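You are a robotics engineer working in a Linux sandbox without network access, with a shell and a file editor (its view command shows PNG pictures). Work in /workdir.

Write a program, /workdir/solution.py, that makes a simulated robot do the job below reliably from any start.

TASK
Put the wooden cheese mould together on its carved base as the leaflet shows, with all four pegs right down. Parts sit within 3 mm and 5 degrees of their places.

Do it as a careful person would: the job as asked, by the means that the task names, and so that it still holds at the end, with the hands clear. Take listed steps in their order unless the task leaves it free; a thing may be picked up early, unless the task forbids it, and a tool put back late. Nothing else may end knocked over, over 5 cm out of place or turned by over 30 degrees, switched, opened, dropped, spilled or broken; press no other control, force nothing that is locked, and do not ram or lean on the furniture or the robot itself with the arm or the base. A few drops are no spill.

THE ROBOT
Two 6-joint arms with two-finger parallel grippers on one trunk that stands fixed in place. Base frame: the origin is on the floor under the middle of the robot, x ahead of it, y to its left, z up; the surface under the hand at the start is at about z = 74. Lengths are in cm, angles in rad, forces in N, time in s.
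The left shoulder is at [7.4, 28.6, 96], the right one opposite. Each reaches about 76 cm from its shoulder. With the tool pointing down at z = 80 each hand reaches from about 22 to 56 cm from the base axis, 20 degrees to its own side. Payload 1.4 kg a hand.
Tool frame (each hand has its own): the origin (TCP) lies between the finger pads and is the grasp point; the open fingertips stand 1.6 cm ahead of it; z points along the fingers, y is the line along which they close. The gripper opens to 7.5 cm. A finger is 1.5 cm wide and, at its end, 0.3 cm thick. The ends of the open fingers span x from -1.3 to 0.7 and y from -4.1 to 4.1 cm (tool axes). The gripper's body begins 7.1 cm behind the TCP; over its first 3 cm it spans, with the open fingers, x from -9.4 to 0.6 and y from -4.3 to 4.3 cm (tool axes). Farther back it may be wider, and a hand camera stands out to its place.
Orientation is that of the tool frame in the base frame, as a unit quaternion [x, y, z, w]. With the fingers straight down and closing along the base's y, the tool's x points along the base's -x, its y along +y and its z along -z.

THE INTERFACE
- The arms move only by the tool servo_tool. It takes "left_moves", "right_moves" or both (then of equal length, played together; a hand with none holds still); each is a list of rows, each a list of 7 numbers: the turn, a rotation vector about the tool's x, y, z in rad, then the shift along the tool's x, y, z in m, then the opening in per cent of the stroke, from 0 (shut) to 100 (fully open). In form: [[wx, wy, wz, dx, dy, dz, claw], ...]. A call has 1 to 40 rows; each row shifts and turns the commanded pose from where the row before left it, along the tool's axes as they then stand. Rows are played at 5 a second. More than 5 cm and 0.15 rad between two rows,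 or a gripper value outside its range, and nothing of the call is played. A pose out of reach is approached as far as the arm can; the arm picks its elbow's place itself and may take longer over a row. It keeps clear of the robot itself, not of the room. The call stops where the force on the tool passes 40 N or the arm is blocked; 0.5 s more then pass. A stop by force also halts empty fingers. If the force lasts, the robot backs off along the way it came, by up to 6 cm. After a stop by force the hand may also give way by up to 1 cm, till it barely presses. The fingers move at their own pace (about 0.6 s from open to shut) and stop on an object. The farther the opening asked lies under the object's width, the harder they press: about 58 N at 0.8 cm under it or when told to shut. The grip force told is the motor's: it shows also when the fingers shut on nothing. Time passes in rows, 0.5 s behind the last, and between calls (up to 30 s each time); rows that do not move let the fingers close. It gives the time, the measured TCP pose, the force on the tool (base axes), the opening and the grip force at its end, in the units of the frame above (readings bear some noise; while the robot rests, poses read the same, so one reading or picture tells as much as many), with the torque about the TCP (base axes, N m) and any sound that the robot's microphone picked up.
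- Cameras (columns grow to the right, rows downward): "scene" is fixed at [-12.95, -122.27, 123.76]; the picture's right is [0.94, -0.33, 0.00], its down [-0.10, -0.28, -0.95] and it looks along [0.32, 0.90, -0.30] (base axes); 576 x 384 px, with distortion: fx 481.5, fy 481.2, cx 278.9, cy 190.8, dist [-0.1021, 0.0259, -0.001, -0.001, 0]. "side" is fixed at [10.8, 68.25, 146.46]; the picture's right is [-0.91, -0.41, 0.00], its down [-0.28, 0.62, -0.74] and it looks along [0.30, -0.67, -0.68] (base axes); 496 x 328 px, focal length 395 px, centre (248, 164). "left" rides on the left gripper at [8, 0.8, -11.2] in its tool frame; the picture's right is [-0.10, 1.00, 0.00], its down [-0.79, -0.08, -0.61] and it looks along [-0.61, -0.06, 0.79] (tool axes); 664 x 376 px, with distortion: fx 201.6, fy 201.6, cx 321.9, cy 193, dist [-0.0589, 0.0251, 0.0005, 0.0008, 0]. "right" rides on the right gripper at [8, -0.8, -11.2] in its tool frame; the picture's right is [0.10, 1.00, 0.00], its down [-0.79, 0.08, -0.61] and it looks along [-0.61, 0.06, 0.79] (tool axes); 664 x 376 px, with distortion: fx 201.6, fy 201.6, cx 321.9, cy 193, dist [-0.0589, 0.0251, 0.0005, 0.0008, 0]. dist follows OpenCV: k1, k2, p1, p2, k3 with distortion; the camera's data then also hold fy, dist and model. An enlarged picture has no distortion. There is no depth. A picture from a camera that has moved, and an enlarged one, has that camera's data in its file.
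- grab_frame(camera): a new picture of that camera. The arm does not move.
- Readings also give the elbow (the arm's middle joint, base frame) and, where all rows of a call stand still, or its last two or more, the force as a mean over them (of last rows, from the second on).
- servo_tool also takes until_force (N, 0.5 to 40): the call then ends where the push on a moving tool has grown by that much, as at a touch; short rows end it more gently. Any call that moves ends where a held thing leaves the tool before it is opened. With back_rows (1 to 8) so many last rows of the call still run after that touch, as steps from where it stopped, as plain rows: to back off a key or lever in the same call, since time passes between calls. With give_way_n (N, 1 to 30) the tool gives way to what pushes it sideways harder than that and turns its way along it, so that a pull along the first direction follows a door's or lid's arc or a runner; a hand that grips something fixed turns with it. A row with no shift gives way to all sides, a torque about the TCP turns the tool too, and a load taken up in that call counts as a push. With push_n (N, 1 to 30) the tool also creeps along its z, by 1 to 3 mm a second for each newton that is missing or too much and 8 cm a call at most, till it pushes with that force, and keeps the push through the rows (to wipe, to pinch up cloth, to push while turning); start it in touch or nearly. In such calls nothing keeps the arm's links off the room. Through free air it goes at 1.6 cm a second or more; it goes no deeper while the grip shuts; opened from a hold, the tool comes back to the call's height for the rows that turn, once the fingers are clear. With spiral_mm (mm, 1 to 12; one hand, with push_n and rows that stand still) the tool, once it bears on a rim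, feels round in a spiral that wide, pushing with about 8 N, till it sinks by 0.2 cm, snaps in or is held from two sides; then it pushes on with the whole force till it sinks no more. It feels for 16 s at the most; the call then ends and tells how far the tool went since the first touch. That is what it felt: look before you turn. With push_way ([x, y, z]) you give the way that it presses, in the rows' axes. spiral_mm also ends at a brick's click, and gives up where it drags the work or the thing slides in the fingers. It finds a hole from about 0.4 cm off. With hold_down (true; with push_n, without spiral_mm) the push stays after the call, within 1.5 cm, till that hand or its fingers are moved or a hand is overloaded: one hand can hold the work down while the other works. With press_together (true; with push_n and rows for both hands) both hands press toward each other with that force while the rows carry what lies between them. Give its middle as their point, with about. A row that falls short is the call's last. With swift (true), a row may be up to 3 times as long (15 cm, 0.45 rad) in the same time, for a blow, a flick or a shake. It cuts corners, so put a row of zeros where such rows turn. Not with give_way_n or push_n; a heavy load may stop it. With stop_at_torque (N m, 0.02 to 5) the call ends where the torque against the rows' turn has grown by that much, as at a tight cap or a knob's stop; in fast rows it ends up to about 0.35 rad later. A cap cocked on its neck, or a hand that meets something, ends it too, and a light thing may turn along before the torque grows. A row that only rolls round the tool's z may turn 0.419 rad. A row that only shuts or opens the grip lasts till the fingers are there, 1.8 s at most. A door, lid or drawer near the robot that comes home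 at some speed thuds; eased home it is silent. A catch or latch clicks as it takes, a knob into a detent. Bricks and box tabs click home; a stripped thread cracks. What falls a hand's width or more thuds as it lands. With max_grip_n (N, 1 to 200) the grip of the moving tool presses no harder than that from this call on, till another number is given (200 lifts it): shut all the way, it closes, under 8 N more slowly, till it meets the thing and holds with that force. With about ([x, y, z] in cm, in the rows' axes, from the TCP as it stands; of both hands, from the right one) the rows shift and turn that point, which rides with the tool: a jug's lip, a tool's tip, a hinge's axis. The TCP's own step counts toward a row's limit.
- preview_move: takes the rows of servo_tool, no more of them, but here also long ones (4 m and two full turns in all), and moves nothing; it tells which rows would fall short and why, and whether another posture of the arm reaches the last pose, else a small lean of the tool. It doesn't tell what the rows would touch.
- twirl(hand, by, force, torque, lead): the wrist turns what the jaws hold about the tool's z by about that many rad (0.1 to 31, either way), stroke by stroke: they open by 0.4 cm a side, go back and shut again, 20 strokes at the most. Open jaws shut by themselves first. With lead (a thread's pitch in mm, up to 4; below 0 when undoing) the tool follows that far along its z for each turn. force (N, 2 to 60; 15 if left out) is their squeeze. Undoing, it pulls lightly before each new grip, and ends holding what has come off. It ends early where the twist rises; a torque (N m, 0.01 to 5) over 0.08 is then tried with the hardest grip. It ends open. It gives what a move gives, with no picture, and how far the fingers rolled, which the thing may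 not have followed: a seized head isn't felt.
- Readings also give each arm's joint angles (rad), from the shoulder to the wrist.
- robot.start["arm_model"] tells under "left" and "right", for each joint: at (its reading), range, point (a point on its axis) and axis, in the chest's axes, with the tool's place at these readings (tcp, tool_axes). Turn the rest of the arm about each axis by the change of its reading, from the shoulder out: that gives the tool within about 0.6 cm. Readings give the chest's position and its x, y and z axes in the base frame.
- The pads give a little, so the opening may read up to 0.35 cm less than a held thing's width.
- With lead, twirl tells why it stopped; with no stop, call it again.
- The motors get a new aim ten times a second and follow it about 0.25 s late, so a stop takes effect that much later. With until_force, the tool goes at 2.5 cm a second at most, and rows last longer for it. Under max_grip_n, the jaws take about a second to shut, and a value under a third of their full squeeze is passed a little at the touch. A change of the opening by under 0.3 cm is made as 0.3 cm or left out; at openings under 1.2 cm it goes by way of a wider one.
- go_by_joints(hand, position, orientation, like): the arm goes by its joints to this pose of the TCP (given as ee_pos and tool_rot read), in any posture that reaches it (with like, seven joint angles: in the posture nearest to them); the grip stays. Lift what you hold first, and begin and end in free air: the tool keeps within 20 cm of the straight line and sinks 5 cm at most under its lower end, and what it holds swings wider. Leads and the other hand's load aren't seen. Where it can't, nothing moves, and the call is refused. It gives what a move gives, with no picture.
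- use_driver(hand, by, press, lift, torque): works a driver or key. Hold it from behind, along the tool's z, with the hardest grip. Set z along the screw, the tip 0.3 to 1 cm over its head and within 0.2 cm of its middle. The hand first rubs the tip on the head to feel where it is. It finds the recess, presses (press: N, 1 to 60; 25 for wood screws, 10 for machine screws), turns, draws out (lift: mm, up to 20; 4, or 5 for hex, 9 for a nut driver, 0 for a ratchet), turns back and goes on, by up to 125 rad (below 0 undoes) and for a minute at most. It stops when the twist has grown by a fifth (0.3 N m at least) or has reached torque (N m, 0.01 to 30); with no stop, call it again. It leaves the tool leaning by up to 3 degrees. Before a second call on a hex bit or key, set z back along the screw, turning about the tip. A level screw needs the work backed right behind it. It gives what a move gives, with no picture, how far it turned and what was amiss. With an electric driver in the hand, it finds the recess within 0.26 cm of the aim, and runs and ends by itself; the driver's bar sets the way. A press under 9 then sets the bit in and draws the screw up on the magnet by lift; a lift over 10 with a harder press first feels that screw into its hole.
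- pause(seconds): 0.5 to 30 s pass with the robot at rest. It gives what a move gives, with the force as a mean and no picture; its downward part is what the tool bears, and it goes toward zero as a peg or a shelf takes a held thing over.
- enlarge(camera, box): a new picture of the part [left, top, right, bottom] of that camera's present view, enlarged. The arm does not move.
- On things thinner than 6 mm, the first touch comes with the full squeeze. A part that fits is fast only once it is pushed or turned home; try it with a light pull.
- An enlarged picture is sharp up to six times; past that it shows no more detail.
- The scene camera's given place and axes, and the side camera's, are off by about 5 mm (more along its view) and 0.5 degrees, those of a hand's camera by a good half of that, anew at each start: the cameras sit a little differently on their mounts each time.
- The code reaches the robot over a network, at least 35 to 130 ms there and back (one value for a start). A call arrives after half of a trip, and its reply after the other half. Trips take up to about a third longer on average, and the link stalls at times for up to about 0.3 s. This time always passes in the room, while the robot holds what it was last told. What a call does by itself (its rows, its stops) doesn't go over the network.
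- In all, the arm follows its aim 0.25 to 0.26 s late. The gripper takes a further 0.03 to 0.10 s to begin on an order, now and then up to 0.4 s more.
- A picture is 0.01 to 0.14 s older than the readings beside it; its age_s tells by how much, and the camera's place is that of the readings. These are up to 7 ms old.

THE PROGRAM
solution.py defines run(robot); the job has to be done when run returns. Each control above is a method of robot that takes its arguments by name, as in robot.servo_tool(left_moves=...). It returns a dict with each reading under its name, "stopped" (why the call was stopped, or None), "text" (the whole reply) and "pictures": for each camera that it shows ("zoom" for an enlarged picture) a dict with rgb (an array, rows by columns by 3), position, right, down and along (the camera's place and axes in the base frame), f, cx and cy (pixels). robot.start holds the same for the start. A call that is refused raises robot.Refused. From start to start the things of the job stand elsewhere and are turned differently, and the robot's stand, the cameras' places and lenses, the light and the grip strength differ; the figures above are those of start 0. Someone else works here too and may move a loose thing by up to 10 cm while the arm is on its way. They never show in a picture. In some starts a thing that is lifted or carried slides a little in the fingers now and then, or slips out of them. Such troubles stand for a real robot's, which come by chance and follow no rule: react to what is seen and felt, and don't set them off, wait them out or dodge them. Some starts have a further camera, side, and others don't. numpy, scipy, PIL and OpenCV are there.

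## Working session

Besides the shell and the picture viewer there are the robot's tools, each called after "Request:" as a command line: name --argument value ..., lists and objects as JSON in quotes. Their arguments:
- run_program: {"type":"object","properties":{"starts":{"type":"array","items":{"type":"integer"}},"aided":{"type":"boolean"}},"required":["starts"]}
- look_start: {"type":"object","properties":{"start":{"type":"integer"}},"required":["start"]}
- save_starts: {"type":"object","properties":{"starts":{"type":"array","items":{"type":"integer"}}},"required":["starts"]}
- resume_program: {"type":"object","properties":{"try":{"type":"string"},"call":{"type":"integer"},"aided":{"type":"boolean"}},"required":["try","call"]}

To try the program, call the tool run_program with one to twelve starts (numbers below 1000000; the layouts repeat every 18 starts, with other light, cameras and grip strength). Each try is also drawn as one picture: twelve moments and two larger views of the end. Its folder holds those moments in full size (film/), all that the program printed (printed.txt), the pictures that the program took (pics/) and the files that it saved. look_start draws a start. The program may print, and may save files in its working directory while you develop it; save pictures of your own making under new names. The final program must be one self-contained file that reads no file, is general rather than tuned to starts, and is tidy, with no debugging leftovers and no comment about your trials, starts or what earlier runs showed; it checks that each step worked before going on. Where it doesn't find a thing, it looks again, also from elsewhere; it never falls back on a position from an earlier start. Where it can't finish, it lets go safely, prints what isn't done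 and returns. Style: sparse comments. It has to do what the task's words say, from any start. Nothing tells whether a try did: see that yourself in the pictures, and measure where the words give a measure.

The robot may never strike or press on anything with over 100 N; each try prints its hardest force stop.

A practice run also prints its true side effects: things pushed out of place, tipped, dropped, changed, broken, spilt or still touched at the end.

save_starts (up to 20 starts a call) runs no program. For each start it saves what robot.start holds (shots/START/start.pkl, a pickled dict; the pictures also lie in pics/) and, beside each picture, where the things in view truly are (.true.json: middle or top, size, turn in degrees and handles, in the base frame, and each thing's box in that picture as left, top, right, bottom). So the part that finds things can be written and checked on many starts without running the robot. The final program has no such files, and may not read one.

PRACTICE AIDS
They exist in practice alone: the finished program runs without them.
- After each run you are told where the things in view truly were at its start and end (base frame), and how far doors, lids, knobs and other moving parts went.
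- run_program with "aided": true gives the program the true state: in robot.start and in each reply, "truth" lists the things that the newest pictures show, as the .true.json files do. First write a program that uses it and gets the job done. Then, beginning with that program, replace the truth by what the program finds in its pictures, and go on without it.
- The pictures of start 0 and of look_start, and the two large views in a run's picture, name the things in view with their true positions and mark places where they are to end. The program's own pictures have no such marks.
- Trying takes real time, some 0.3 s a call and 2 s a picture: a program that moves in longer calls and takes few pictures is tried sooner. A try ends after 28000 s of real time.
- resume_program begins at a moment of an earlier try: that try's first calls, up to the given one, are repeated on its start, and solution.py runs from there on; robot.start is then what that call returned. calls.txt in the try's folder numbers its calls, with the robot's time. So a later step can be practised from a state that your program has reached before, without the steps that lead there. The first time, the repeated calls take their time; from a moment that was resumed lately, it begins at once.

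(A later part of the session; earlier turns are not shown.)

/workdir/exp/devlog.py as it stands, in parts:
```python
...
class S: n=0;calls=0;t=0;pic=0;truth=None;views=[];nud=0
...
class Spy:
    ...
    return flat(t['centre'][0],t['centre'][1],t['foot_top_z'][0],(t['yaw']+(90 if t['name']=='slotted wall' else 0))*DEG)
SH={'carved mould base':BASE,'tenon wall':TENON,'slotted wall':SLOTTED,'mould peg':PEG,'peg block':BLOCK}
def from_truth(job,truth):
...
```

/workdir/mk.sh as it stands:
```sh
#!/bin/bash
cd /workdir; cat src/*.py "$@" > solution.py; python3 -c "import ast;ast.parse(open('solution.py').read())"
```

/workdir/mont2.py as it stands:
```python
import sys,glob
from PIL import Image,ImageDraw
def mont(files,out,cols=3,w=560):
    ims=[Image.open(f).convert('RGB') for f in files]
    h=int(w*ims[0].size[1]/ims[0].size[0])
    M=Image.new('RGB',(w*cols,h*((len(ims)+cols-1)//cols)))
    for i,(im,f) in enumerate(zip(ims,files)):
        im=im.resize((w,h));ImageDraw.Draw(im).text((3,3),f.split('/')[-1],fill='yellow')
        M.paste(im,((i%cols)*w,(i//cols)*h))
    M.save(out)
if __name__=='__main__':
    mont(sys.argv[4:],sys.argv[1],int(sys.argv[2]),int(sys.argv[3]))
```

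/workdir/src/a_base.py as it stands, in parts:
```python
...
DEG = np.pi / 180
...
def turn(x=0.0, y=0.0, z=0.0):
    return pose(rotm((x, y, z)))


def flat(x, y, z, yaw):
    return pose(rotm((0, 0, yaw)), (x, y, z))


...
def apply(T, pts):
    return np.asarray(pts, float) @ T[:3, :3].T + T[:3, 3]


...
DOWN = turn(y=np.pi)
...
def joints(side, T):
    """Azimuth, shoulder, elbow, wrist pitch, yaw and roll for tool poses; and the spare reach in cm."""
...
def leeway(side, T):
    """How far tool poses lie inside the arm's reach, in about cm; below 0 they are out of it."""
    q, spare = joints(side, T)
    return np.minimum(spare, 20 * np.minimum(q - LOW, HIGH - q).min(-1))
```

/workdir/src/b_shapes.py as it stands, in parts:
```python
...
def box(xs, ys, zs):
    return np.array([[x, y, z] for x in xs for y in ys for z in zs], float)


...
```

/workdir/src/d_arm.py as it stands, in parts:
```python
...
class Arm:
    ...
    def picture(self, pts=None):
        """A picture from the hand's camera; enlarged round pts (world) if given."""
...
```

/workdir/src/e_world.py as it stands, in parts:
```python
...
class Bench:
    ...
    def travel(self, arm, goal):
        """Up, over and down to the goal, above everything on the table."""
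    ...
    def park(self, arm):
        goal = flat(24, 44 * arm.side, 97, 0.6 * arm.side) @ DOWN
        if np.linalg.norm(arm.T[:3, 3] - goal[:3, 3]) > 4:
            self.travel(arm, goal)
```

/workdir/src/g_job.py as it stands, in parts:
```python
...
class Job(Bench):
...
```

```bash
cd /workdir; grep -n "PLAN" runs/017_start0/log.txt | cut -c1-170; sed -n '14,175p' runs/017_start0/log.txt | sed 's/carved mould //; s/ -> None//; s/  */ /g' | cut -c1-125
```

```text
3:[2 0s] PLAN tenon wall 6.0 right [ -0.12   0.00   5.09   0.00 170.00   0.00] [ 0.00 -5.82  1.40  0.00  0.00  0.00] [  0.00   0.00   0.00   0.00   0.00 180.00]
32:[31 50s] PLAN tenon wall 4.0625 right [   2.90   -0.00    4.97 -171.67    0.00   54.13] [0.00 5.82 1.40 0.00 0.00 0.00] [0.00 0.00 0.00 0.00 0.00 0.00]
62:[60 98s] PLAN slotted wall 6.0 left [   0.12   -0.00    5.09 -179.32    0.00   15.69] [  5.80   0.00   1.40   0.00   0.00 -90.00] [0.00 0.00 0.00 0.00 0.00 0.00]
127:[121 184s] PLAN slotted wall 5.4375 right [ -0.30   0.00   5.03   0.00 155.00   0.00] [-5.80  0.00  1.40  0.00  0.00 90.00] [  0.00   0.00   0.00   0.00   0.00 180.00
202:[203 306s] PLAN mould peg -0.20275434057307407 right [   0.40   -0.00    6.82 -171.67    0.00   54.13] [-7.20  5.82  2.20  0.00  0.00  0.00] [0.00 0.00 0.00 0.00 0.00
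347:[321 452s] PLAN mould peg 1.6483345121521094 left [ -0.40   0.00   6.82   0.00 145.00   0.00] [-7.20 -5.82  2.20  0.00  0.00  0.00] [  0.00   0.00   0.00   0.00   0.0
456:[422 583s] PLAN mould peg -0.5309203936394737 left [   0.17   -0.17    6.91 -157.19   65.11   27.72] [ 7.20 -5.82  2.20  0.00  0.00  0.00] [ 0.00  0.00  0.00  0.00  0
635:[504 675s] PLAN mould peg 2.752322057250683 left [   0.12   -0.21    6.91 -145.57   84.04   25.67] [7.20 5.82 2.20 0.00 0.00 0.00] [ 0.00  0.00  0.00  0.00  0.00 60.0
[17 30s] slide miss [ 0.13 0.18 -0.11] [ 0.43 -0.17 0.02] F [-1.0, -0.7, -0.1]
[18 30s] look#6 right base 0.92 [ 42.16 -6.81 173.68] err [-0.19] [1.28 1.80] f 301
[18 30s] HELD tenon 1.00 [ 0.08 -5.64 2.72 2.39 -0.02 179.88] grip [-0.17 -0.02 5.06]
[20 33s] settle True 2 [-0.06 -0.12 -0.29] [-0.30 -0.04 0.09]
[21 35s] sink 0.60 [-0.10 -0.04 -0.27] F [0.2, 0.1, 1.0]
[22 37s] slide miss [-0.02 -0.34 -0.67] [-0.63 0.06 0.06] F [-0.5, 0.9, 2.7]
[23 39s] slide miss [-0.09 -0.68 -0.66] [-1.00 0.17 -0.14] F [0.5, 0.4, 3.0]
[24 42s] slide miss [-0.12 -0.94 -0.64] [-1.81 0.30 -0.19] F [2.1, 2.5, 4.2]
[25 45s] slide miss [-0.26 -1.13 -0.21] [-2.15 0.59 -0.09] F [2.5, 1.7, 1.9]
[26 45s] look#7 right base 0.92 [ 42.22 -7.11 173.89] err [-0.19] [1.64 1.73] f 299
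[26 45s] HELD tenon 0.99 [ -0.06 -5.88 1.51 5.47 -0.25 179.86] grip [-0.17 -0.03 5.07]
[27 46s] slide miss [-0.25 -0.06 -0.21] [-0.80 0.66 0.01] F [-2.0, -0.3, -0.4]
[28 46s] look#8 right base 0.91 [ 42.11 -6.99 174.18] err [-0.25] [1.36 1.82] f 300
[28 46s] HELD tenon 1.00 [ -0.44 -5.84 1.45 0.58 -0.63 179.73] grip [-0.17 -0.02 5.06]
[29 48s] claw 3.2 3.22
[30 50s] slide miss [0.16 0.10 0.51] [ 0.36 -0.44 -0.09] F [0.4, -0.1, -1.3]
[31 50s] look#9 right base 0.92 [ 42.16 -7.09 174.12] err [-0.24] [1.31 1.76] f 323
[31 50s] tenon 0.97 [ -0.37 -5.86 1.49 0.27 -0.07 -179.96]
[31 50s] PLAN tenon wall 4.0625 right [ 2.90 -0.00 4.97 -171.67 0.00 54.13] [0.00 5.82 1.40 0.00 0.00 0.00] [0.00 0.00 0.00 0
[33 58s] look#10 right tenon wall 0.40 [ 23.61 23.50 -55.43] err [-0.55] [1.58 2.21] f 392
[34 60s] slide miss [ 0.03 0.26 -0.03] [0.58 0.10 0.19] F [0.2, 0.0, -0.7]
[35 60s] look#11 right tenon wall 0.35 [ 23.75 23.37 -55.38] err [-0.81] [1.80 2.00] f 374
[36 62s] slide miss [ 0.02 -0.05 -0.38] [-0.11 0.26 -0.04] F [-0.3, 0.4, 0.6]
[39 65s] settle True 3 [-0.00 0.01 0.03] [0.28 0.49 0.01]
[40 67s] claw 0 1.52
[41 70s] slide miss [0.14 0.43 1.37] [ 1.47 -0.66 -0.03] F [-0.1, -0.6, -2.0]
[43 78s] look#12 right base 0.88 [ 42.21 -7.13 172.88] err [-0.53] [2.00 1.18] f 268
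[43 78s] HELD tenon 0.41 [0.40 6.21 4.68 3.20 1.35 1.84] grip [2.78 0.03 4.73]
[43 78s] tenon 0.82 [ -0.39 -5.84 1.44 0.99 0.07 -179.77]
[44 81s] slide miss [0.48 0.25 0.34] [ 0.52 -1.10 -0.31] F [-1.0, -0.2, -0.9]
[45 81s] look#13 right base 0.87 [ 42.17 -7.03 173.10] err [-0.51] [2.01 1.19] f 306
[45 81s] HELD tenon 0.35 [ 0.58 6.41 2.27 3.69 -0.68 -0.06] grip [2.73 0.01 4.64]
[45 81s] tenon 0.89 [ -0.38 -5.84 1.45 1.16 0.09 -179.76]
[52 89s] settle True 7 [-0.08 -0.13 -0.28] [-0.23 0.64 0.07]
[53 90s] sink 0.60 [-0.16 -0.02 -0.50] F [-0.6, -0.8, -0.1]
[54 92s] slide miss [-0.07 0.16 -0.39] [0.54 0.48 0.08] F [-1.4, -0.7, 1.7]
[55 92s] look#14 right base 0.89 [ 42.04 -6.84 173.32] err [-0.49] [1.94 1.17] f 304
[55 92s] HELD tenon 0.33 [-0.22 5.90 1.67 3.59 0.77 -0.44] grip [2.73 0.01 4.63]
[55 92s] tenon 0.85 [ -0.37 -5.85 1.44 1.29 0.12 -179.81]
[56 94s] slide miss [-0.27 0.19 -0.32] [0.79 0.82 0.71] F [0.0, 0.1, 1.0]
[57 94s] look#15 right base 0.89 [ 42.14 -7.02 173.10] err [-0.49] [1.86 1.13] f 311
[57 94s] HELD tenon 0.34 [-0.21 5.93 1.60 0.75 0.85 -0.60] grip [ 2.72 -0.00 4.63]
[57 94s] tenon 0.87 [ -0.38 -5.86 1.44 1.40 0.08 -179.84]
[58 96s] claw 3.2 3.22
[59 98s] slide miss [0.06 0.00 0.14] [ 0.15 -0.31 -0.17] F [-0.5, 1.1, 0.7]
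[60 98s] look#16 right base 0.90 [ 42.14 -6.99 173.15] err [-0.49] [1.93 1.08] f 326
[60 98s] tenon 0.44 [-0.27 5.92 1.47 0.53 1.12 -0.57]
[60 98s] tenon 0.87 [ -0.36 -5.86 1.46 1.28 0.02 -179.74]
[60 98s] PLAN slotted wall 6.0 left [ 0.12 -0.00 5.09 -179.32 0.00 15.69] [ 5.80 0.00 1.40 0.00 0.00 -90.00] [0.00 0.00 0.00 
[63 109s] look#17 left slotted wall 0.82 [ 44.17 29.22 -92.26] err [-0.19] [ 0.89 -1.09] f 321
[64 111s] slide miss [ 0.16 -0.11 -0.03] [-0.36 -0.37 0.09] F [0.2, 0.0, -0.1]
[65 111s] look#18 left slotted wall 0.85 [ 44.23 29.25 -92.48] err [-1.13] [ 1.00 -0.71] f 315
[66 112s] settle True 1 [-0.15 0.03 -0.12] [-0.20 0.90 -0.09]
[67 115s] slide miss [ 0.02 -0.04 -0.11] [-0.16 -0.10 -0.12] F [0.2, -1.0, -0.4]
[68 116s] claw 0 1.52
[69 119s] slide miss [0.26 0.02 0.41] [-0.01 -1.02 0.01] F [-0.1, 0.2, -0.2]
[72 129s] look#19 left base 0.90 [ 42.13 -6.64 173.19] err [-0.28] [ 2.37 -3.27] f 256
[72 129s] tenon 0.43 [-0.70 5.86 1.43 0.84 0.75 -0.00]
[72 129s] HELD slott 0.97 [ 11.15 0.32 4.25 -2.05 -0.29 -89.79] grip [ 0.28 -0.12 5.93]
[72 129s] tenon 0.90 [ -0.41 -5.88 1.44 -0.26 -0.49 -179.84]
[73 132s] slide miss [ 0.12 -0.52 0.02] [-0.79 -0.36 -0.20] F [-0.7, 0.3, -0.5]
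[74 132s] look#20 left base 0.89 [ 41.93 -6.74 172.66] err [-0.49] [ 2.67 -3.38] f 290
[74 132s] tenon 0.51 [-0.70 5.85 1.37 0.60 0.59 0.20]
[74 132s] HELD slott 0.91 [ 10.49 -0.45 1.97 0.18 -0.24 -89.36] grip [ 0.29 -0.12 5.94]
[74 132s] tenon 0.91 [ -0.40 -5.82 1.37 -0.36 -0.64 -179.46]
[75 133s] slide miss [ 0.08 -0.38 -0.08] [-0.34 -0.17 -0.34] F [-0.1, -0.9, -0.7]
[80 140s] settle True 5 [ 0.09 -0.01 -0.05] [0.12 0.32 0.00]
[81 140s] look#21 left base 0.90 [ 42.01 -6.69 172.75] err [-0.46] [ 2.48 -3.32] f 288
[81 140s] tenon 0.49 [-0.99 5.83 1.38 0.40 0.57 0.28]
[81 140s] HELD slott 0.95 [ 10.61 0.08 1.81 -0.21 -0.29 -90.15] grip [ 0.30 -0.12 6.03]
[81 140s] tenon 0.90 [ -0.40 -5.84 1.37 -0.34 -0.58 -179.47]
[82 141s] slide miss [ 0.11 -0.13 -0.25] [ 0.03 -0.11 -0.18] F [0.0, -0.3, 1.2]
[90 150s] settle False 8 [ 0.21 0.02 -0.25] [-0.10 0.05 -0.00]
[91 150s] look#22 left base 0.89 [ 41.94 -6.78 172.63] err [-0.45] [ 2.38 -3.32] f 291
[91 150s] tenon 0.55 [-1.09 5.82 1.38 0.25 0.59 0.30]
[91 150s] HELD slott 0.90 [ 10.31 0.08 1.54 -0.09 0.00 -90.03] grip [ 0.32 -0.14 6.19]
[91 150s] tenon 0.91 [ -0.41 -5.84 1.36 -0.40 -0.62 -179.45]
[92 152s] slide miss [ 0.64 -0.22 -0.15] [-0.29 -1.29 -0.12] F [-0.4, -0.6, 2.1]
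[98 159s] settle True 6 [-0.07 0.03 -0.10] [0.07 0.55 0.04]
[99 159s] look#23 left base 0.93 [ 42.07 -6.63 172.86] err [-0.42] [ 2.43 -3.42] f 292
[99 159s] tenon 0.55 [-1.38 5.83 1.38 0.29 0.57 0.18]
[99 159s] HELD slott 0.96 [ 9.36 0.24 1.47 -0.76 -0.01 -90.33] grip [ 0.33 -0.15 6.28]
[99 159s] tenon 0.89 [ -0.44 -5.83 1.34 -0.36 -0.76 -179.42]
[100 161s] slide miss [ 0.31 -0.02 -0.06] [-0.17 -0.71 0.03] F [-0.1, -1.0, 1.5]
[101 162s] settle True 1 [ 0.09 0.00 -0.08] [-0.15 -0.05 -0.02]
[102 162s] look#24 left base 0.92 [ 42.04 -6.60 172.81] err [-0.41] [ 2.53 -3.37] f 293
[102 162s] tenon 0.95 [-2.02 5.83 1.39 0.38 0.75 0.40]
[102 162s] HELD slott 0.97 [ 8.83 0.10 1.47 -0.04 -0.18 -89.96] grip [ 0.33 -0.15 6.27]
[102 162s] tenon 0.91 [ -0.43 -5.82 1.36 -0.18 -0.72 -179.21]
[103 165s] slide miss [ 0.73 -0.18 -0.13] [-0.35 -1.73 0.11] F [0.2, 0.2, 1.3]
[104 166s] settle True 1 [-0.04 0.06 -0.07] [-0.13 0.39 -0.10]
[105 166s] look#25 left base 0.92 [ 42.01 -6.66 172.76] err [-0.39] [ 2.52 -3.24] f 293
[105 166s] tenon 0.94 [-2.04 5.85 1.41 0.37 0.59 0.78]
[105 166s] HELD slott 0.98 [ 7.17 0.08 1.50 -0.40 -0.19 -89.98] grip [ 0.34 -0.16 6.30]
[105 166s] tenon 0.88 [ -0.41 -5.83 1.40 -0.24 -0.56 -179.18]
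[106 168s] slide miss [ 0.56 -0.14 -0.08] [-0.44 -1.09 -0.48] F [-0.3, -0.3, 1.3]
[107 170s] settle True 1 [ 0.04 0.01 -0.08] [-0.38 0.49 0.09]
[108 170s] look#26 left base 0.91 [ 41.97 -6.66 172.72] err [-0.33] [ 2.47 -3.33] f 293
[108 170s] tenon 0.94 [-2.05 5.86 1.41 0.34 0.63 0.94]
[108 170s] HELD slott 0.98 [ 6.23 0.07 1.52 -0.54 -0.24 -90.09] grip [ 0.34 -0.15 6.29]
[108 170s] tenon 0.91 [ -0.40 -5.84 1.41 -0.15 -0.37 -179.22]
[109 171s] slide miss [ 0.33 -0.06 -0.11] [-0.24 -0.21 -0.31] F [-2.0, 1.4, -0.3]
[117 180s] settle False 8 [ 0.08 -0.05 -0.12] [-0.20 0.41 0.01]
[118 180s] look#27 left base 0.88 [ 42.02 -6.66 172.77] err [-0.36] [ 2.41 -3.26] f 289
[118 180s] tenon 0.95 [-2.06 5.88 1.40 0.34 0.66 0.97]
[118 180s] HELD slott 0.99 [ 5.87 0.03 1.48 -0.39 -0.17 -90.20] grip [ 0.34 -0.17 6.33]
[118 180s] tenon 0.89 [ -0.40 -5.84 1.41 -0.23 -0.52 -179.19]
[119 181s] claw 3.2 3.22
[120 184s] slide miss [ 0.21 -0.18 0.85] [-0.69 -0.58 0.05] F [-0.4, 0.9, 0.3]
[121 184s] look#28 left base 0.87 [ 41.97 -6.68 172.65] err [-0.39] [ 2.45 -3.23] f 324
[121 184s] tenon 0.97 [-2.07 5.88 1.38 0.35 0.69 0.95]
[121 184s] slott 0.96 [ 5.85 0.04 1.42 -0.42 -0.16 -90.25]
[121 184s] tenon 0.91 [ -0.42 -5.79 1.40 -0.66 -0.70 -179.02]
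[121 184s] PLAN slotted wall 5.4375 right [ -0.30 0.00 5.03 0.00 155.00 0.00] [-5.80 0.00 1.40 0.00 0.00 90.00] [ 0.00 0.00 0
[124 194s] look#29 right slotted wall 1.00 [ 33.37 -26.10 -30.34] err [-0.28] [1.61 0.88] f 353
[125 196s] slide miss [0.05 0.05 0.05] [ 0.11 -0.54 -0.06] F [0.8, 0.6, 0.4]
[126 196s] look#30 right slotted wall 1.00 [ 33.41 -26.10 -30.47] err [-0.12] [2.25 0.91] f 343
[127 199s] slide miss [0.18 0.13 0.05] [ 0.21 -0.27 -0.13] F [0.7, -0.3, 0.6]
[128 200s] settle True 1 [ 0.01 -0.03 0.02] [-0.19 0.09 -0.22]
[129 201s] claw 0 1.56
[130 204s] slide miss [0.30 0.03 0.05] [ 0.07 -0.24 -0.11] F [0.9, -0.1, -1.1]
[132 212s] look#31 right base 0.61 [ 42.48 -6.82 173.91] err [0.03] [ 1.39 -1.09] f 264
[132 212s] tenon 0.33 [-1.95 5.66 1.68 0.98 -1.06 -0.47]
[132 212s] slott 0.32 [ 5.67 -0.08 1.51 0.10 -0.33 -88.83]
[132 212s] tenon 0.88 [ -0.41 -5.87 1.67 -1.61 0.64 -179.56]
[132 212s] HELD slott 1.00 [-10.81 0.61 5.07 -2.51 1.32 -91.63] grip [-0.33 -0.03 4.91]
[133 214s] slide miss [-1.06 0.23 -1.42] [0.82 3.38 0.36] F [1.6, -0.2, 3.8]
[134 214s] look#32 right base 0.43 [ 42.03 -6.85 174.13] err [0.07] [0.80 0.89] f 304
[134 214s] tenon 0.09 [-2.17 5.62 1.78 0.62 -1.92 -0.60]
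[134 214s] slott 0.08 [ 5.91 -0.10 1.55 -0.09 -0.12 -88.99]
[134 214s] tenon 0.13 [ -0.49 -5.84 1.55 -1.52 1.15 -179.82]
[134 214s] HELD slott 0.99 [-12.41 0.36 3.71 -2.27 3.34 -90.48] grip [-0.34 -0.02 4.86]
[135 218s] slide miss [-1.60 0.25 -1.74] [0.76 4.39 0.73] F [1.3, -0.9, 4.3]
[143 229s] settle False 8 [-1.63 -0.18 -1.35] [-0.48 4.12 0.04]
[144 229s] look#33 right base 0.36 [ 41.97 -6.76 174.19] err [-0.09] [1.48 0.86] f 302
[144 229s] tenon 0.06 [-2.34 5.68 1.71 0.36 -2.16 -0.91]
[144 229s] slott 0.06 [ 5.92 -0.10 1.55 -0.16 -0.10 -89.05]
[144 229s] tenon 0.20 [ -0.51 -5.83 1.50 -1.49 1.48 -179.92]
[144 229s] HELD slott 0.81 [-12.56 0.15 2.84 -3.76 3.63 -90.33] grip [-0.30 -0.00 4.99]
[145 232s] slide miss [-0.67 -0.18 -0.10] [-0.54 1.65 0.36] F [0.7, -1.0, -1.3]
[153 243s] settle False 8 [-0.31 -0.10 -0.04] [-0.67 0.65 0.13]
[154 243s] look#34 right base 0.83 [ 42.08 -6.95 174.29] err [-0.22] [2.33 0.91] f 306
[154 243s] tenon 0.35 [-2.25 5.74 1.66 1.24 -2.18 0.41]
[154 243s] slott 0.24 [ 5.90 -0.13 1.61 -0.54 -0.08 -88.26]
[154 243s] tenon 0.83 [ -0.17 -5.88 1.37 -0.75 -0.11 -179.94]
[154 243s] HELD slott 0.84 [-10.56 -0.29 1.58 -0.47 0.35 -90.24] grip [-0.37 -0.02 4.71]
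[155 245s] slide miss [-0.78 -0.13 -0.09] [-0.21 1.52 0.11] F [1.5, -0.5, 0.5]
[163 256s] settle False 8 [-0.35 -0.12 -0.04] [-0.30 0.45 -0.17]
[164 256s] look#35 right base 0.83 [ 42.03 -6.92 173.75] err [-0.26] [2.33 1.48] f 306
[164 256s] tenon 0.32 [-2.03 5.75 1.60 2.10 -3.14 0.54]
[164 256s] slott 0.26 [ 5.99 -0.10 1.65 -0.85 -0.04 -88.27]
[164 256s] tenon 0.80 [ -0.18 -5.92 1.35 -0.01 -0.24 179.82]
[164 256s] HELD slott 0.99 [ -9.97 -0.20 1.40 -0.24 -0.19 -89.33] grip [-0.37 -0.02 4.71]
[165 259s] slide miss [-0.33 -0.03 -0.01] [-0.30 0.98 0.06] F [-0.2, 0.6, -0.4]
[171 266s] settle True 6 [-0.12 0.07 0.01] [-0.46 0.32 -0.01]
[172 266s] look#36 right base 0.83 [ 42.04 -6.93 173.67] err [-0.24] [2.10 1.44] f 306
[172 266s] tenon 0.22 [-1.94 5.77 1.57 2.41 -3.71 0.46]
[172 266s] slott 0.28 [ 5.94 -0.08 1.64 -0.97 0.05 -88.12]
[172 266s] tenon 0.78 [ -0.17 -5.96 1.33 0.28 -0.32 179.64]
[172 266s] HELD slott 0.99 [ -9.16 0.04 1.39 -0.71 -0.42 -89.93] grip [-0.37 -0.02 4.71]
[173 269s] slide miss [-0.65 0.02 -0.03] [-0.09 1.59 0.38] F [1.2, 0.4, -0.3]
[181 280s] settle False 8 [-0.35 0.13 -0.01] [-0.26 0.75 0.07]
```

View /workdir/runs/017_start0/film.png

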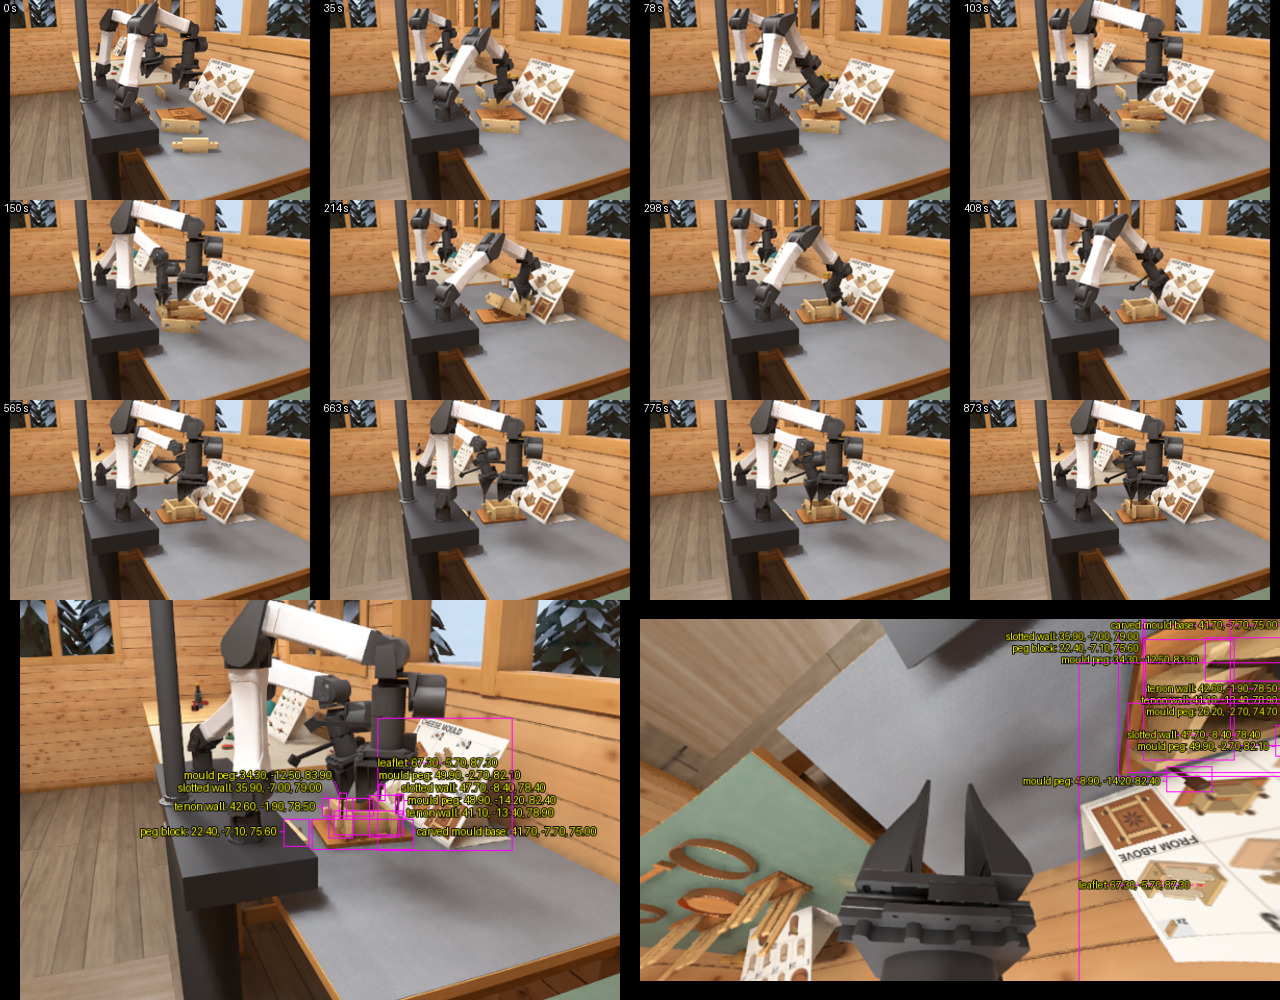

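```bash
cd /workdir && sed -n '186,470p' runs/017_start0/log.txt | grep -v -E "^\S+ \S+ {10,}(tenon|slott)" | sed 's/carved mould //; s/ -> None//; s/  */ /g' | cut -c1-115 | head -130; ls -la --time-style=full-iso runs/017_start0/fit001.jpg runs/017_start0/fit1[0-9]0.jpg runs/017_start0/film.png runs/016_start0/film.png
```

```text
[191 292s] HELD slott 0.99 [ -6.65 0.00 1.41 -0.55 -0.39 -90.24] grip [-0.39 -0.02 4.70]
[192 294s] slide miss [-0.38 -0.02 -0.02] [0.02 0.90 0.04] F [1.5, 0.7, -0.1]
[199 302s] settle True 7 [-0.18 -0.05 0.02] [-0.18 0.35 -0.07]
[200 302s] look#39 right base 0.87 [ 42.11 -6.72 173.82] err [-0.03] [1.01 1.57] f 255
[200 302s] HELD slott 0.98 [ -6.17 0.22 1.61 -0.85 0.39 -90.25] grip [-0.38 -0.01 4.71]
[201 304s] claw 3.2 3.24
[202 306s] slide miss [0.39 0.23 0.52] [ 0.39 -1.00 0.05] F [-0.1, 0.1, -0.5]
[203 306s] look#40 right base 0.86 [ 42.07 -6.86 173.90] err [-0.03] [1.11 2.19] f 272
[203 306s] PLAN mould peg -0.20275434057307407 right [ 0.40 -0.00 6.82 -171.67 0.00 54.13] [-7.20 5.82 2.20 0.00 0.
[205 312s] look#41 right peg block 0.48 [ 22.36 -5.52 -89.21] err [-0.17] [1.72 1.94] f 404
[205 312s] mould 0.39 [-6.00 -0.01 0.20 0.44 0.03 0.00]
[205 312s] mould 0.36 [-2.00 0.02 0.08 0.68 0.11 0.00]
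[205 312s] mould 0.94 [ 1.99 0.01 0.89 0.61 -0.15 -0.00]
[205 312s] mould 0.00 [ 6.00 -0.00 0.50 0.00 0.00 -0.00]
[206 314s] slide miss [0.51 0.52 0.80] [ 1.70 -0.97 0.14] F [-0.2, 0.3, -1.8]
[207 314s] look#42 right peg block 0.51 [ 22.38 -5.36 -89.20] err [0.12] [1.74 1.82] f 418
[207 314s] mould 0.49 [-6.01 -0.02 0.71 0.90 -0.30 -0.00]
[207 314s] mould 0.41 [-2.00 0.00 0.17 1.08 -0.01 -0.00]
[207 314s] mould 0.83 [ 1.99 -0.05 1.23 0.62 0.15 0.00]
[207 314s] mould 0.00 [ 6.00 -0.00 0.50 0.00 0.00 -0.00]
[210 318s] settle True 3 [-0.06 -0.04 -0.11] [-0.70 1.32 0.30]
[211 321s] slide miss [0.41 0.43 0.57] [ 1.22 -0.53 0.02] F [-0.2, -0.3, -0.7]
[215 326s] settle True 4 [0.04 0.03 0.08] [0.01 0.67 0.24]
[216 328s] claw 0 1.56
[217 330s] slide miss [0.15 0.31 0.31] [ 0.73 -0.41 -0.02] F [0.6, 0.9, -0.1]
[219 337s] look#43 right base 0.97 [ 42.12 -7.21 172.89] err [-0.35] [1.55 0.95] f 275
[219 337s] HELD mould 0.94 [ -8.53 5.45 9.28 0.03 -1.03 -179.10] grip [-0.66 -0.04 6.21]
[220 339s] slide miss [0.20 0.10 0.26] [ 0.17 -0.54 0.26] F [0.5, 0.0, -0.2]
[221 339s] look#44 right base 0.95 [ 42.16 -7.21 172.69] err [-0.39] [1.80 0.90] f 299
[221 339s] HELD mould 0.96 [ -7.56 5.94 5.86 -0.01 0.48 180.00] grip [-0.69 -0.07 6.20]
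[229 348s] settle False 8 [ 0.13 0.08 -0.19] [ 0.23 -0.05 0.14]
[230 348s] look#45 right base 0.97 [ 42.10 -7.08 172.82] err [-0.39] [1.86 1.32] f 294
[230 348s] HELD mould 0.99 [ -7.70 6.10 5.44 -0.40 0.28 179.78] grip [-0.70 -0.07 6.22]
[235 353s] settle True 5 [-0.09 -0.03 -0.31] [-0.22 0.16 0.14]
[236 353s] look#46 right base 0.97 [ 42.12 -7.10 172.65] err [-0.44] [1.95 0.93] f 295
[236 353s] HELD mould 0.97 [ -7.95 5.81 5.59 0.47 -0.57 -179.95] grip [-0.72 -0.06 6.22]
[240 358s] settle True 4 [-0.07 -0.07 -0.28] [-0.34 0.52 -0.12]
[241 358s] look#47 right base 0.96 [ 42.08 -7.05 172.76] err [-0.39] [1.87 0.90] f 293
[241 358s] HELD mould 1.00 [ -7.88 5.87 5.62 0.33 -0.67 -179.96] grip [-0.73 -0.06 6.23]
[242 360s] sink 0.96 [ 0.05 -0.05 -0.46] F [-0.5, 0.5, 2.7]
[243 360s] look#48 right base 0.97 [ 42.10 -7.09 172.79] err [-0.35] [1.87 0.84] f 291
[243 360s] HELD mould 1.00 [ -7.86 5.92 5.13 0.09 -0.58 179.95] grip [-0.73 -0.05 6.23]
[244 362s] sink -0.50 [0.08 0.07 0.34] F [1.0, 0.5, -0.3]
[245 362s] look#49 right base 0.96 [ 42.03 -6.99 172.91] err [-0.38] [1.97 1.04] f 289
[245 362s] HELD mould 1.00 [ -7.95 5.90 5.33 0.21 -0.63 179.93] grip [-0.76 -0.05 6.25]
[248 366s] settle True 3 [-0.16 -0.06 -0.54] [-0.65 0.97 -0.07]
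[249 366s] look#50 right base 0.93 [ 42.01 -6.96 172.74] err [-0.61] [2.48 0.45] f 296
[249 366s] HELD mould 0.99 [ -7.95 5.74 5.73 1.43 -1.26 -179.76] grip [-0.77 -0.05 6.25]
[257 374s] settle False 8 [ 0.04 -0.02 -0.22] [-1.81 1.35 -0.91]
[258 374s] look#51 right base 0.93 [ 42.06 -6.98 172.43] err [-0.63] [2.71 0.75] f 301
[258 374s] HELD mould 0.96 [ -7.63 5.63 6.17 1.98 -0.75 -178.74] grip [-0.75 -0.04 6.25]
[266 386s] settle False 8 [ 0.20 0.07 -0.21] [-1.50 1.10 -2.70]
[267 386s] look#52 right base 0.94 [ 42.06 -7.01 172.46] err [-0.60] [2.49 0.73] f 314
[267 386s] HELD mould 0.84 [ -7.50 5.69 6.22 1.42 -0.80 -177.32] grip [-0.70 -0.02 6.22]
[275 397s] settle False 8 [ 0.22 0.09 -0.24] [-1.19 1.22 -2.56]
[276 399s] sink 0.88 [-0.09 0.03 -0.66] F [0.5, 1.3, 1.6]
[277 399s] look#53 right base 0.96 [ 42.10 -7.06 172.75] err [-0.37] [2.07 1.01] f 310
[277 399s] HELD mould 0.97 [ -7.32 5.84 5.77 0.39 -0.23 -177.61] grip [-0.70 -0.03 6.22]
[278 401s] sink -0.50 [0.14 0.00 0.57] F [0.8, 0.2, -1.0]
[279 401s] look#54 right base 0.95 [ 42.06 -7.05 172.70] err [-0.39] [2.18 1.53] f 313
[279 401s] HELD mould 0.97 [ -7.41 5.80 6.28 0.73 -0.09 -177.65] grip [-0.66 -0.01 6.20]
[287 412s] settle False 8 [ 0.27 0.13 -0.21] [-0.60 0.36 -2.15]
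[288 412s] look#55 right base 0.95 [ 42.10 -7.12 172.56] err [-0.39] [2.07 1.40] f 318
[288 412s] HELD mould 0.97 [ -7.43 5.82 6.26 0.55 -0.22 -177.66] grip [-0.65 -0.02 6.20]
[296 423s] settle False 8 [ 0.15 0.04 -0.24] [-0.58 0.72 -2.22]
[297 423s] look#56 right base 0.96 [ 42.09 -7.13 172.48] err [-0.40] [2.14 1.37] f 317
[297 423s] HELD mould 1.00 [ -7.52 5.84 6.35 0.66 -0.50 -177.65] grip [-0.66 -0.02 6.21]
[305 432s] settle False 8 [ 0.11 -0.02 -0.21] [-0.78 0.93 -2.26]
[306 432s] look#57 right base 0.95 [ 42.11 -7.14 172.46] err [-0.35] [2.12 1.54] f 316
[306 432s] HELD mould 0.97 [ -7.53 5.83 6.49 0.73 -0.52 -177.68] grip [-0.64 -0.01 6.20]
[314 443s] settle False 8 [ 0.16 0.01 -0.20] [-0.81 1.10 -2.23]
[315 445s] sink 0.77 [-0.17 -0.07 -1.15] F [1.7, 0.5, -0.3]
[316 445s] look#58 right base 0.96 [ 42.17 -7.24 172.71] err [-0.38] [1.75 1.15] f 313
[316 445s] HELD mould 1.00 [ -7.31 5.96 5.33 0.04 -0.35 -177.94] grip [-0.70 -0.03 6.22]
[317 447s] slide miss [-0.27 -0.10 -1.21] [-0.27 1.35 0.01] F [-1.5, 0.5, 4.8]
[318 447s] look#59 right base 0.96 [ 42.18 -7.22 172.70] err [-0.22] [1.56 1.07] f 284
[318 447s] HELD mould 0.99 [ -8.23 5.87 4.95 0.26 -1.00 -179.97] grip [-0.79 -0.04 6.24]
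[319 449s] claw 2.9 2.86
[320 452s] slide miss [0.19 0.06 0.18] [ 0.11 -0.18 -0.08] F [-0.5, -0.8, 0.4]
[321 452s] look#60 right base 0.94 [ 42.22 -7.20 173.05] err [-0.20] [1.40 1.04] f 324
[321 452s] mould 0.92 [ -8.21 5.86 4.85 0.14 -1.83 -179.97]
[321 452s] PLAN mould peg 1.6483345121521094 left [ -0.40 0.00 6.82 0.00 145.00 0.00] [-7.20 -5.82 2.20 0.00 0.00 0
[324 464s] look#61 left peg block 0.71 [ 22.56 -5.81 -90.47] err [0.04] [ 2.81 -2.99] f 380
[324 464s] mould 0.96 [-1.99 0.04 0.44 0.10 0.17 0.00]
[324 464s] mould 1.00 [ 1.98 -0.03 0.52 0.06 -0.18 0.00]
[324 464s] mould 1.00 [ 6.00 -0.01 0.47 0.22 0.02 0.00]
[325 466s] slide miss [ 0.05 -0.23 0.80] [-1.20 -0.36 -0.44] F [0.6, -0.4, -0.6]
[326 466s] look#62 left peg block 0.77 [ 22.38 -5.94 -90.63] err [0.03] [ 2.85 -2.54] f 364
[326 466s] mould 0.96 [-1.99 0.05 0.47 0.09 0.16 0.00]
[326 466s] mould 0.99 [ 1.98 -0.02 0.49 -0.16 -0.11 0.00]
[326 466s] mould 0.98 [ 6.00 -0.01 0.45 0.12 0.03 0.00]
[328 469s] settle True 2 [-0.09 0.06 -0.21] [-0.08 0.29 -0.06]
[329 471s] slide miss [ 0.10 -0.24 0.67] [-1.03 -0.35 -0.21] F [0.0, -0.3, -1.0]
[335 479s] settle True 6 [-0.12 -0.07 -0.09] [-0.30 0.34 -0.41]
[336 480s] claw 0 1.56
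[337 483s] slide miss [ 0.11 -0.21 0.29] [-0.33 -0.09 0.15] F [0.2, 0.0, 0.1]
[339 489s] look#63 left base 0.86 [ 41.69 -6.93 172.35] err [0.42] [ 1.79 -2.84] f 272
[339 489s] HELD mould 1.00 [ -7.63 -5.35 9.35 -0.71 -0.56 -179.25] grip [-0.43 0.19 7.07]
[340 492s] slide miss [-0.23 0.12 -1.01] [ 0.11 1.24 -0.01] F [-0.6, 0.8, 4.7]
[341 492s] look#64 left base 0.84 [ 42.01 -6.95 171.94] err [0.73] [ 2.71 -3.42] f 319
[341 492s] HELD mould 0.98 [ -7.40 -5.80 7.70 0.58 -1.99 -179.57] grip [-0.42 0.20 7.07]
[349 503s] settle False 8 [-1.10 0.25 -1.87] [-1.30 2.47 -0.38]
[350 503s] look#65 left base 0.94 [ 42.04 -6.87 171.87] err [0.68] [ 2.96 -3.88] f 322
[350 503s] HELD mould 0.97 [ -8.06 -5.62 7.58 1.56 -0.67 -179.51] grip [-0.43 0.21 7.04]
[358 515s] settle False 8 [-0.95 0.44 -1.92] [-1.91 0.53 -1.72]
[359 515s] look#66 left base 0.96 [ 42.02 -6.87 171.74] err [0.61] [ 3.16 -4.02] f 305
[359 515s] HELD mould 0.98 [ -8.29 -5.53 7.50 2.07 0.74 -178.07] grip [-0.47 0.23 7.04]
[367 526s] settle False 8 [-0.15 -0.03 -0.14] [-2.63 -2.66 -4.37]
[368 526s] look#67 left base 0.96 [ 42.09 -6.89 171.88] err [0.50] [ 3.17 -3.99] f 282
[368 526s] HELD mould 0.97 [ -7.63 -5.80 5.58 2.34 2.99 -175.65] grip [-0.51 0.23 7.05]
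[376 534s] settle False 8 [-0.02 0.13 -0.22] [-1.93 -2.88 -5.57]
[377 536s] sink 0.80 [ 0.03 -0.02 -0.21] F [-1.2, 0.4, 3.1]
[378 536s] look#68 left base 0.98 [ 42.07 -6.80 171.56] err [0.67] [ 3.51 -3.53] f 269
[378 536s] HELD mould 0.97 [ -7.59 -5.69 5.67 2.29 3.25 -173.97] grip [-0.56 0.24 7.05]
[379 538s] sink -0.50 [-0.01 -0.01 0.09] F [-0.3, 0.4, -0.4]
[380 538s] look#69 left base 0.99 [ 42.12 -6.78 171.55] err [0.64] [ 3.66 -3.35] f 271
[380 538s] HELD mould 1.00 [ -7.60 -5.67 5.73 2.42 3.26 -173.92] grip [-0.57 0.24 7.06]
[388 547s] settle False 8 [ 0.11 0.01 -0.36] [-2.35 -3.18 -7.83]
[389 547s] look#70 left base 0.98 [ 42.12 -6.81 171.77] err [0.54] [ 3.54 -4.00] f 267
[389 547s] HELD mould 1.00 [ -7.46 -5.76 5.93 1.61 3.05 -172.30] grip [-0.57 0.24 7.06]
[397 556s] settle False 8 [-0.08 0.05 0.64] [-2.46 -3.15 -7.80]
[398 556s] look#71 left base 0.94 [ 41.99 -6.90 171.84] err [0.49] [ 3.35 -3.98] f 254
[398 556s] HELD mould 0.96 [ -7.68 -5.85 4.85 2.08 3.50 -172.18] grip [-0.57 0.24 7.06]
[406 565s] settle False 8 [-0.05 0.03 -0.34] [-1.50 -3.25 -7.48]
[407 565s] look#72 left base 0.92 [ 41.82 -6.99 172.23] err [0.17] [ 1.73 -3.59] f 267
[407 565s] HELD mould 1.00 [ -7.60 -5.72 5.58 0.16 4.63 -172.91] grip [-0.57 0.24 7.06]
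[415 574s] settle False 8 [ 0.01 0.01 -0.16] [-0.05 -4.80 -7.19]
[416 576s] sink 0.52 [-0.09 0.00 -0.90] F [-0.1, -0.9, 2.4]
[417 576s] look#73 left base 0.97 [ 42.00 -6.91 172.22] err [0.36] [ 2.61 -3.82] f 263
[417 576s] HELD mould 0.96 [ -7.18 -5.77 5.21 0.84 4.55 -172.75] grip [-0.53 0.24 7.06]
-rw-r--r-- 1 agent agent 1403365 1970-01-01 00:00:00.000000000 +0000 runs/016_start0/film.png
-rw-r--r-- 1 agent agent 1562990 1970-01-01 00:00:00.000000000 +0000 runs/017_start0/film.png
-rw-r--r-- 1 agent agent   47376 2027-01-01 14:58:28.687837264 +0000 runs/017_start0/fit001.jpg
-rw-r--r-- 1 agent agent   52067 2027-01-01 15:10:08.879813349 +0000 runs/017_start0/fit100.jpg
-rw-r--r-- 1 agent agent   52958 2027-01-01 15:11:05.398672409 +0000 runs/017_start0/fit110.jpg
-rw-r--r-- 1 agent agent   53790 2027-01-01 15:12:15.300975121 +0000 runs/017_start0/fit120.jpg
-rw-r--r-- 1 agent agent   51801 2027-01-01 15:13:38.494644059 +0000 runs/017_start0/fit130.jpg
```

```bash
cd /workdir && python3 mont2.py v/a.png 3 520 runs/017_start0/fit0{10,12,18,20,31,34,41,42,44}.jpg
```

```text
(no output)
```

View /workdir/v/a.png

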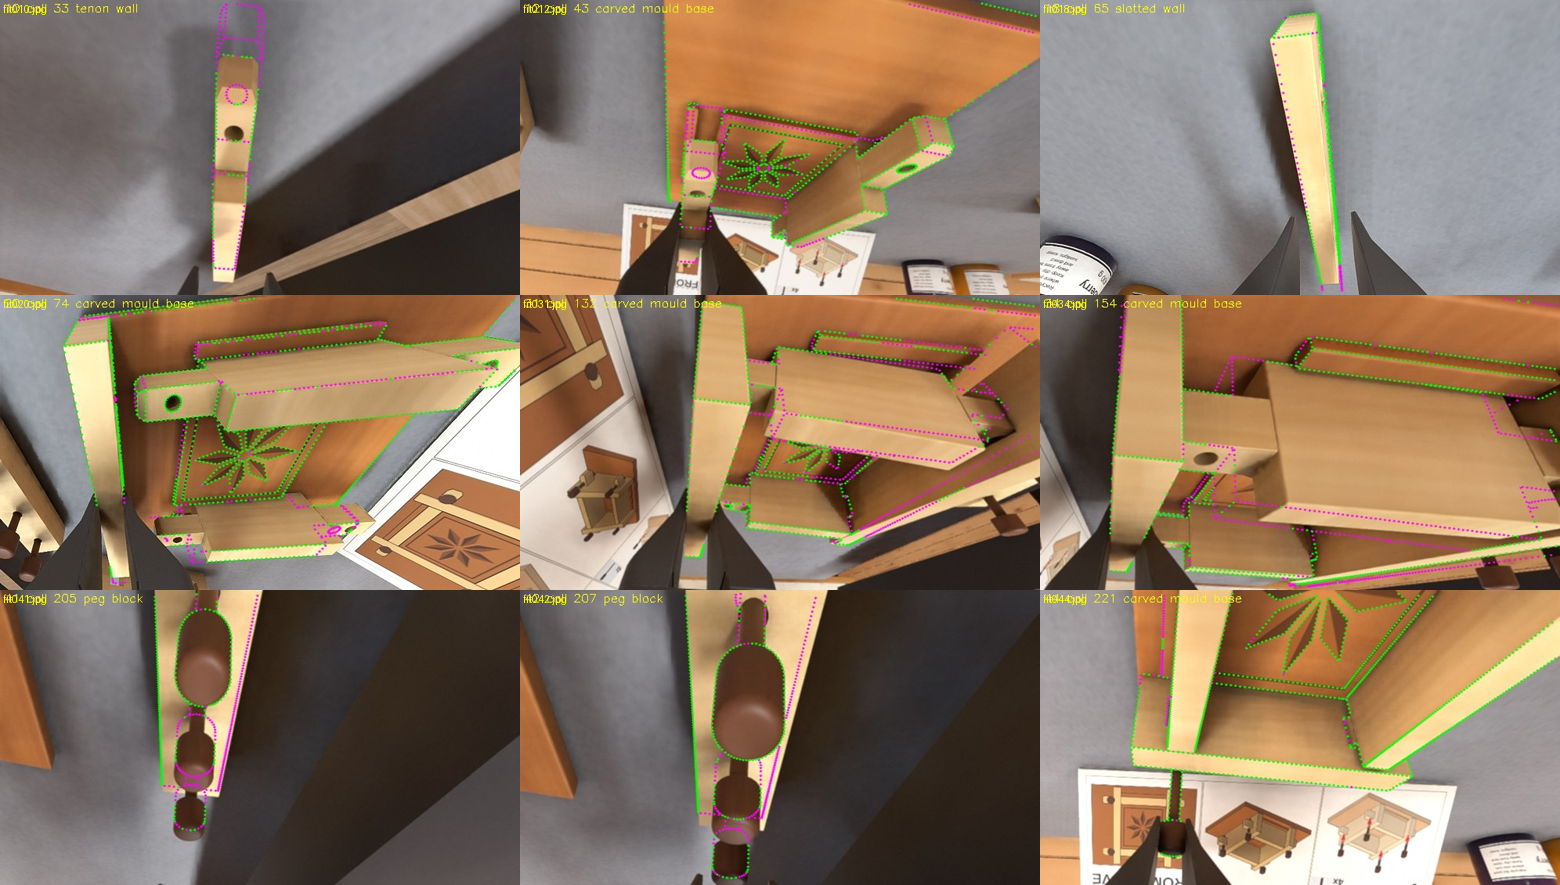

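```bash
cd /workdir && cat > exp/e12.py <<'EOF'
def run(robot):
    job=Job(Spy(robot));out=[]
    def tool(x,y,z,yaw,tilt): return flat(x,y,z,yaw*DEG)@DOWN@turn(y=-tilt*DEG)
    for arm in job.arms[::-1]:
        s=arm.side
        job.park(job.arms[s>0])
        for P in ((30,26*s,100,0,-20),(42,18*s,100,-35*s,-10),(44,30*s,99,55*s,0)):
            job.travel(arm,tool(*P))
            r=job.robot.grab_frame(camera=arm.name)
            out.append(dict(kind='wide',h=arm.name,pic=r['pictures'][arm.name],T=arm.T,gap=arm.gap,truth=r['truth']))
            if P[3]==0:
                v=arm.picture(apply(arm.T, box((-4, 1.5), (-5.2, 5.2), (-2, 2.5))))
                out.append(dict(kind='fingers',h=arm.name,pic=S.reply['pictures']['zoom'],T=arm.T,gap=arm.gap,mount=arm.mount))
    pickle.dump(out,open('log.pkl','wb'))
EOF
./mk.sh exp/devlog.py exp/e12.py; python3 - <<'EOF'
from dev import *
for P in ((30,26,100,0,-20),(42,18,100,-35,-10),(44,30,99,55,0),(24,44,97,34,0)): print(leeway(1,tool(*P)),joints(1,tool(*P))[0]/DEG)
EOF
```

```text
-3.1615153343162827 [-6.74 20.75 82.12 97.01 -2.3   6.34]
-8.197210775758315 [-21.06  53.04  25.24 111.43   2.4  -13.73]
0.4424810971089155 [ 5.08 31.71 61.61 86.68  0.   49.92]
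5.174294560975348 [ 37.25   0.02 106.86  73.13  -0.    -3.25]
```

```bash
cd /workdir && sed -i 's/for P in ((30,26\*s,100,0,-20),(42,18\*s,100,-35\*s,-10),(44,30\*s,99,55\*s,0)):/for P in ((25,22*s,100,0,3),(42,22*s,100,0,8),(38,34*s,100,-70*s,0)):/; s/if P\[3\]==0:/if P[0]==25:/' exp/e12.py && ./mk.sh exp/devlog.py exp/e12.py; python3 - <<'EOF'
from dev import *
for P in ((25,22,100,0,3),(42,22,100,0,8),(38,34,100,-70,0)): print(leeway(1,tool(*P)),joints(1,tool(*P))[0]/DEG)
EOF
```

```text
3.427062376527612 [-19.55  -7.84 106.88  78.13   1.    19.53]
3.291708502612525 [-11.88  24.71  68.94  78.52   1.64  11.76]
2.1682739108266658 [ -0.23  14.02  84.24  81.74  -0.   -69.77]
```

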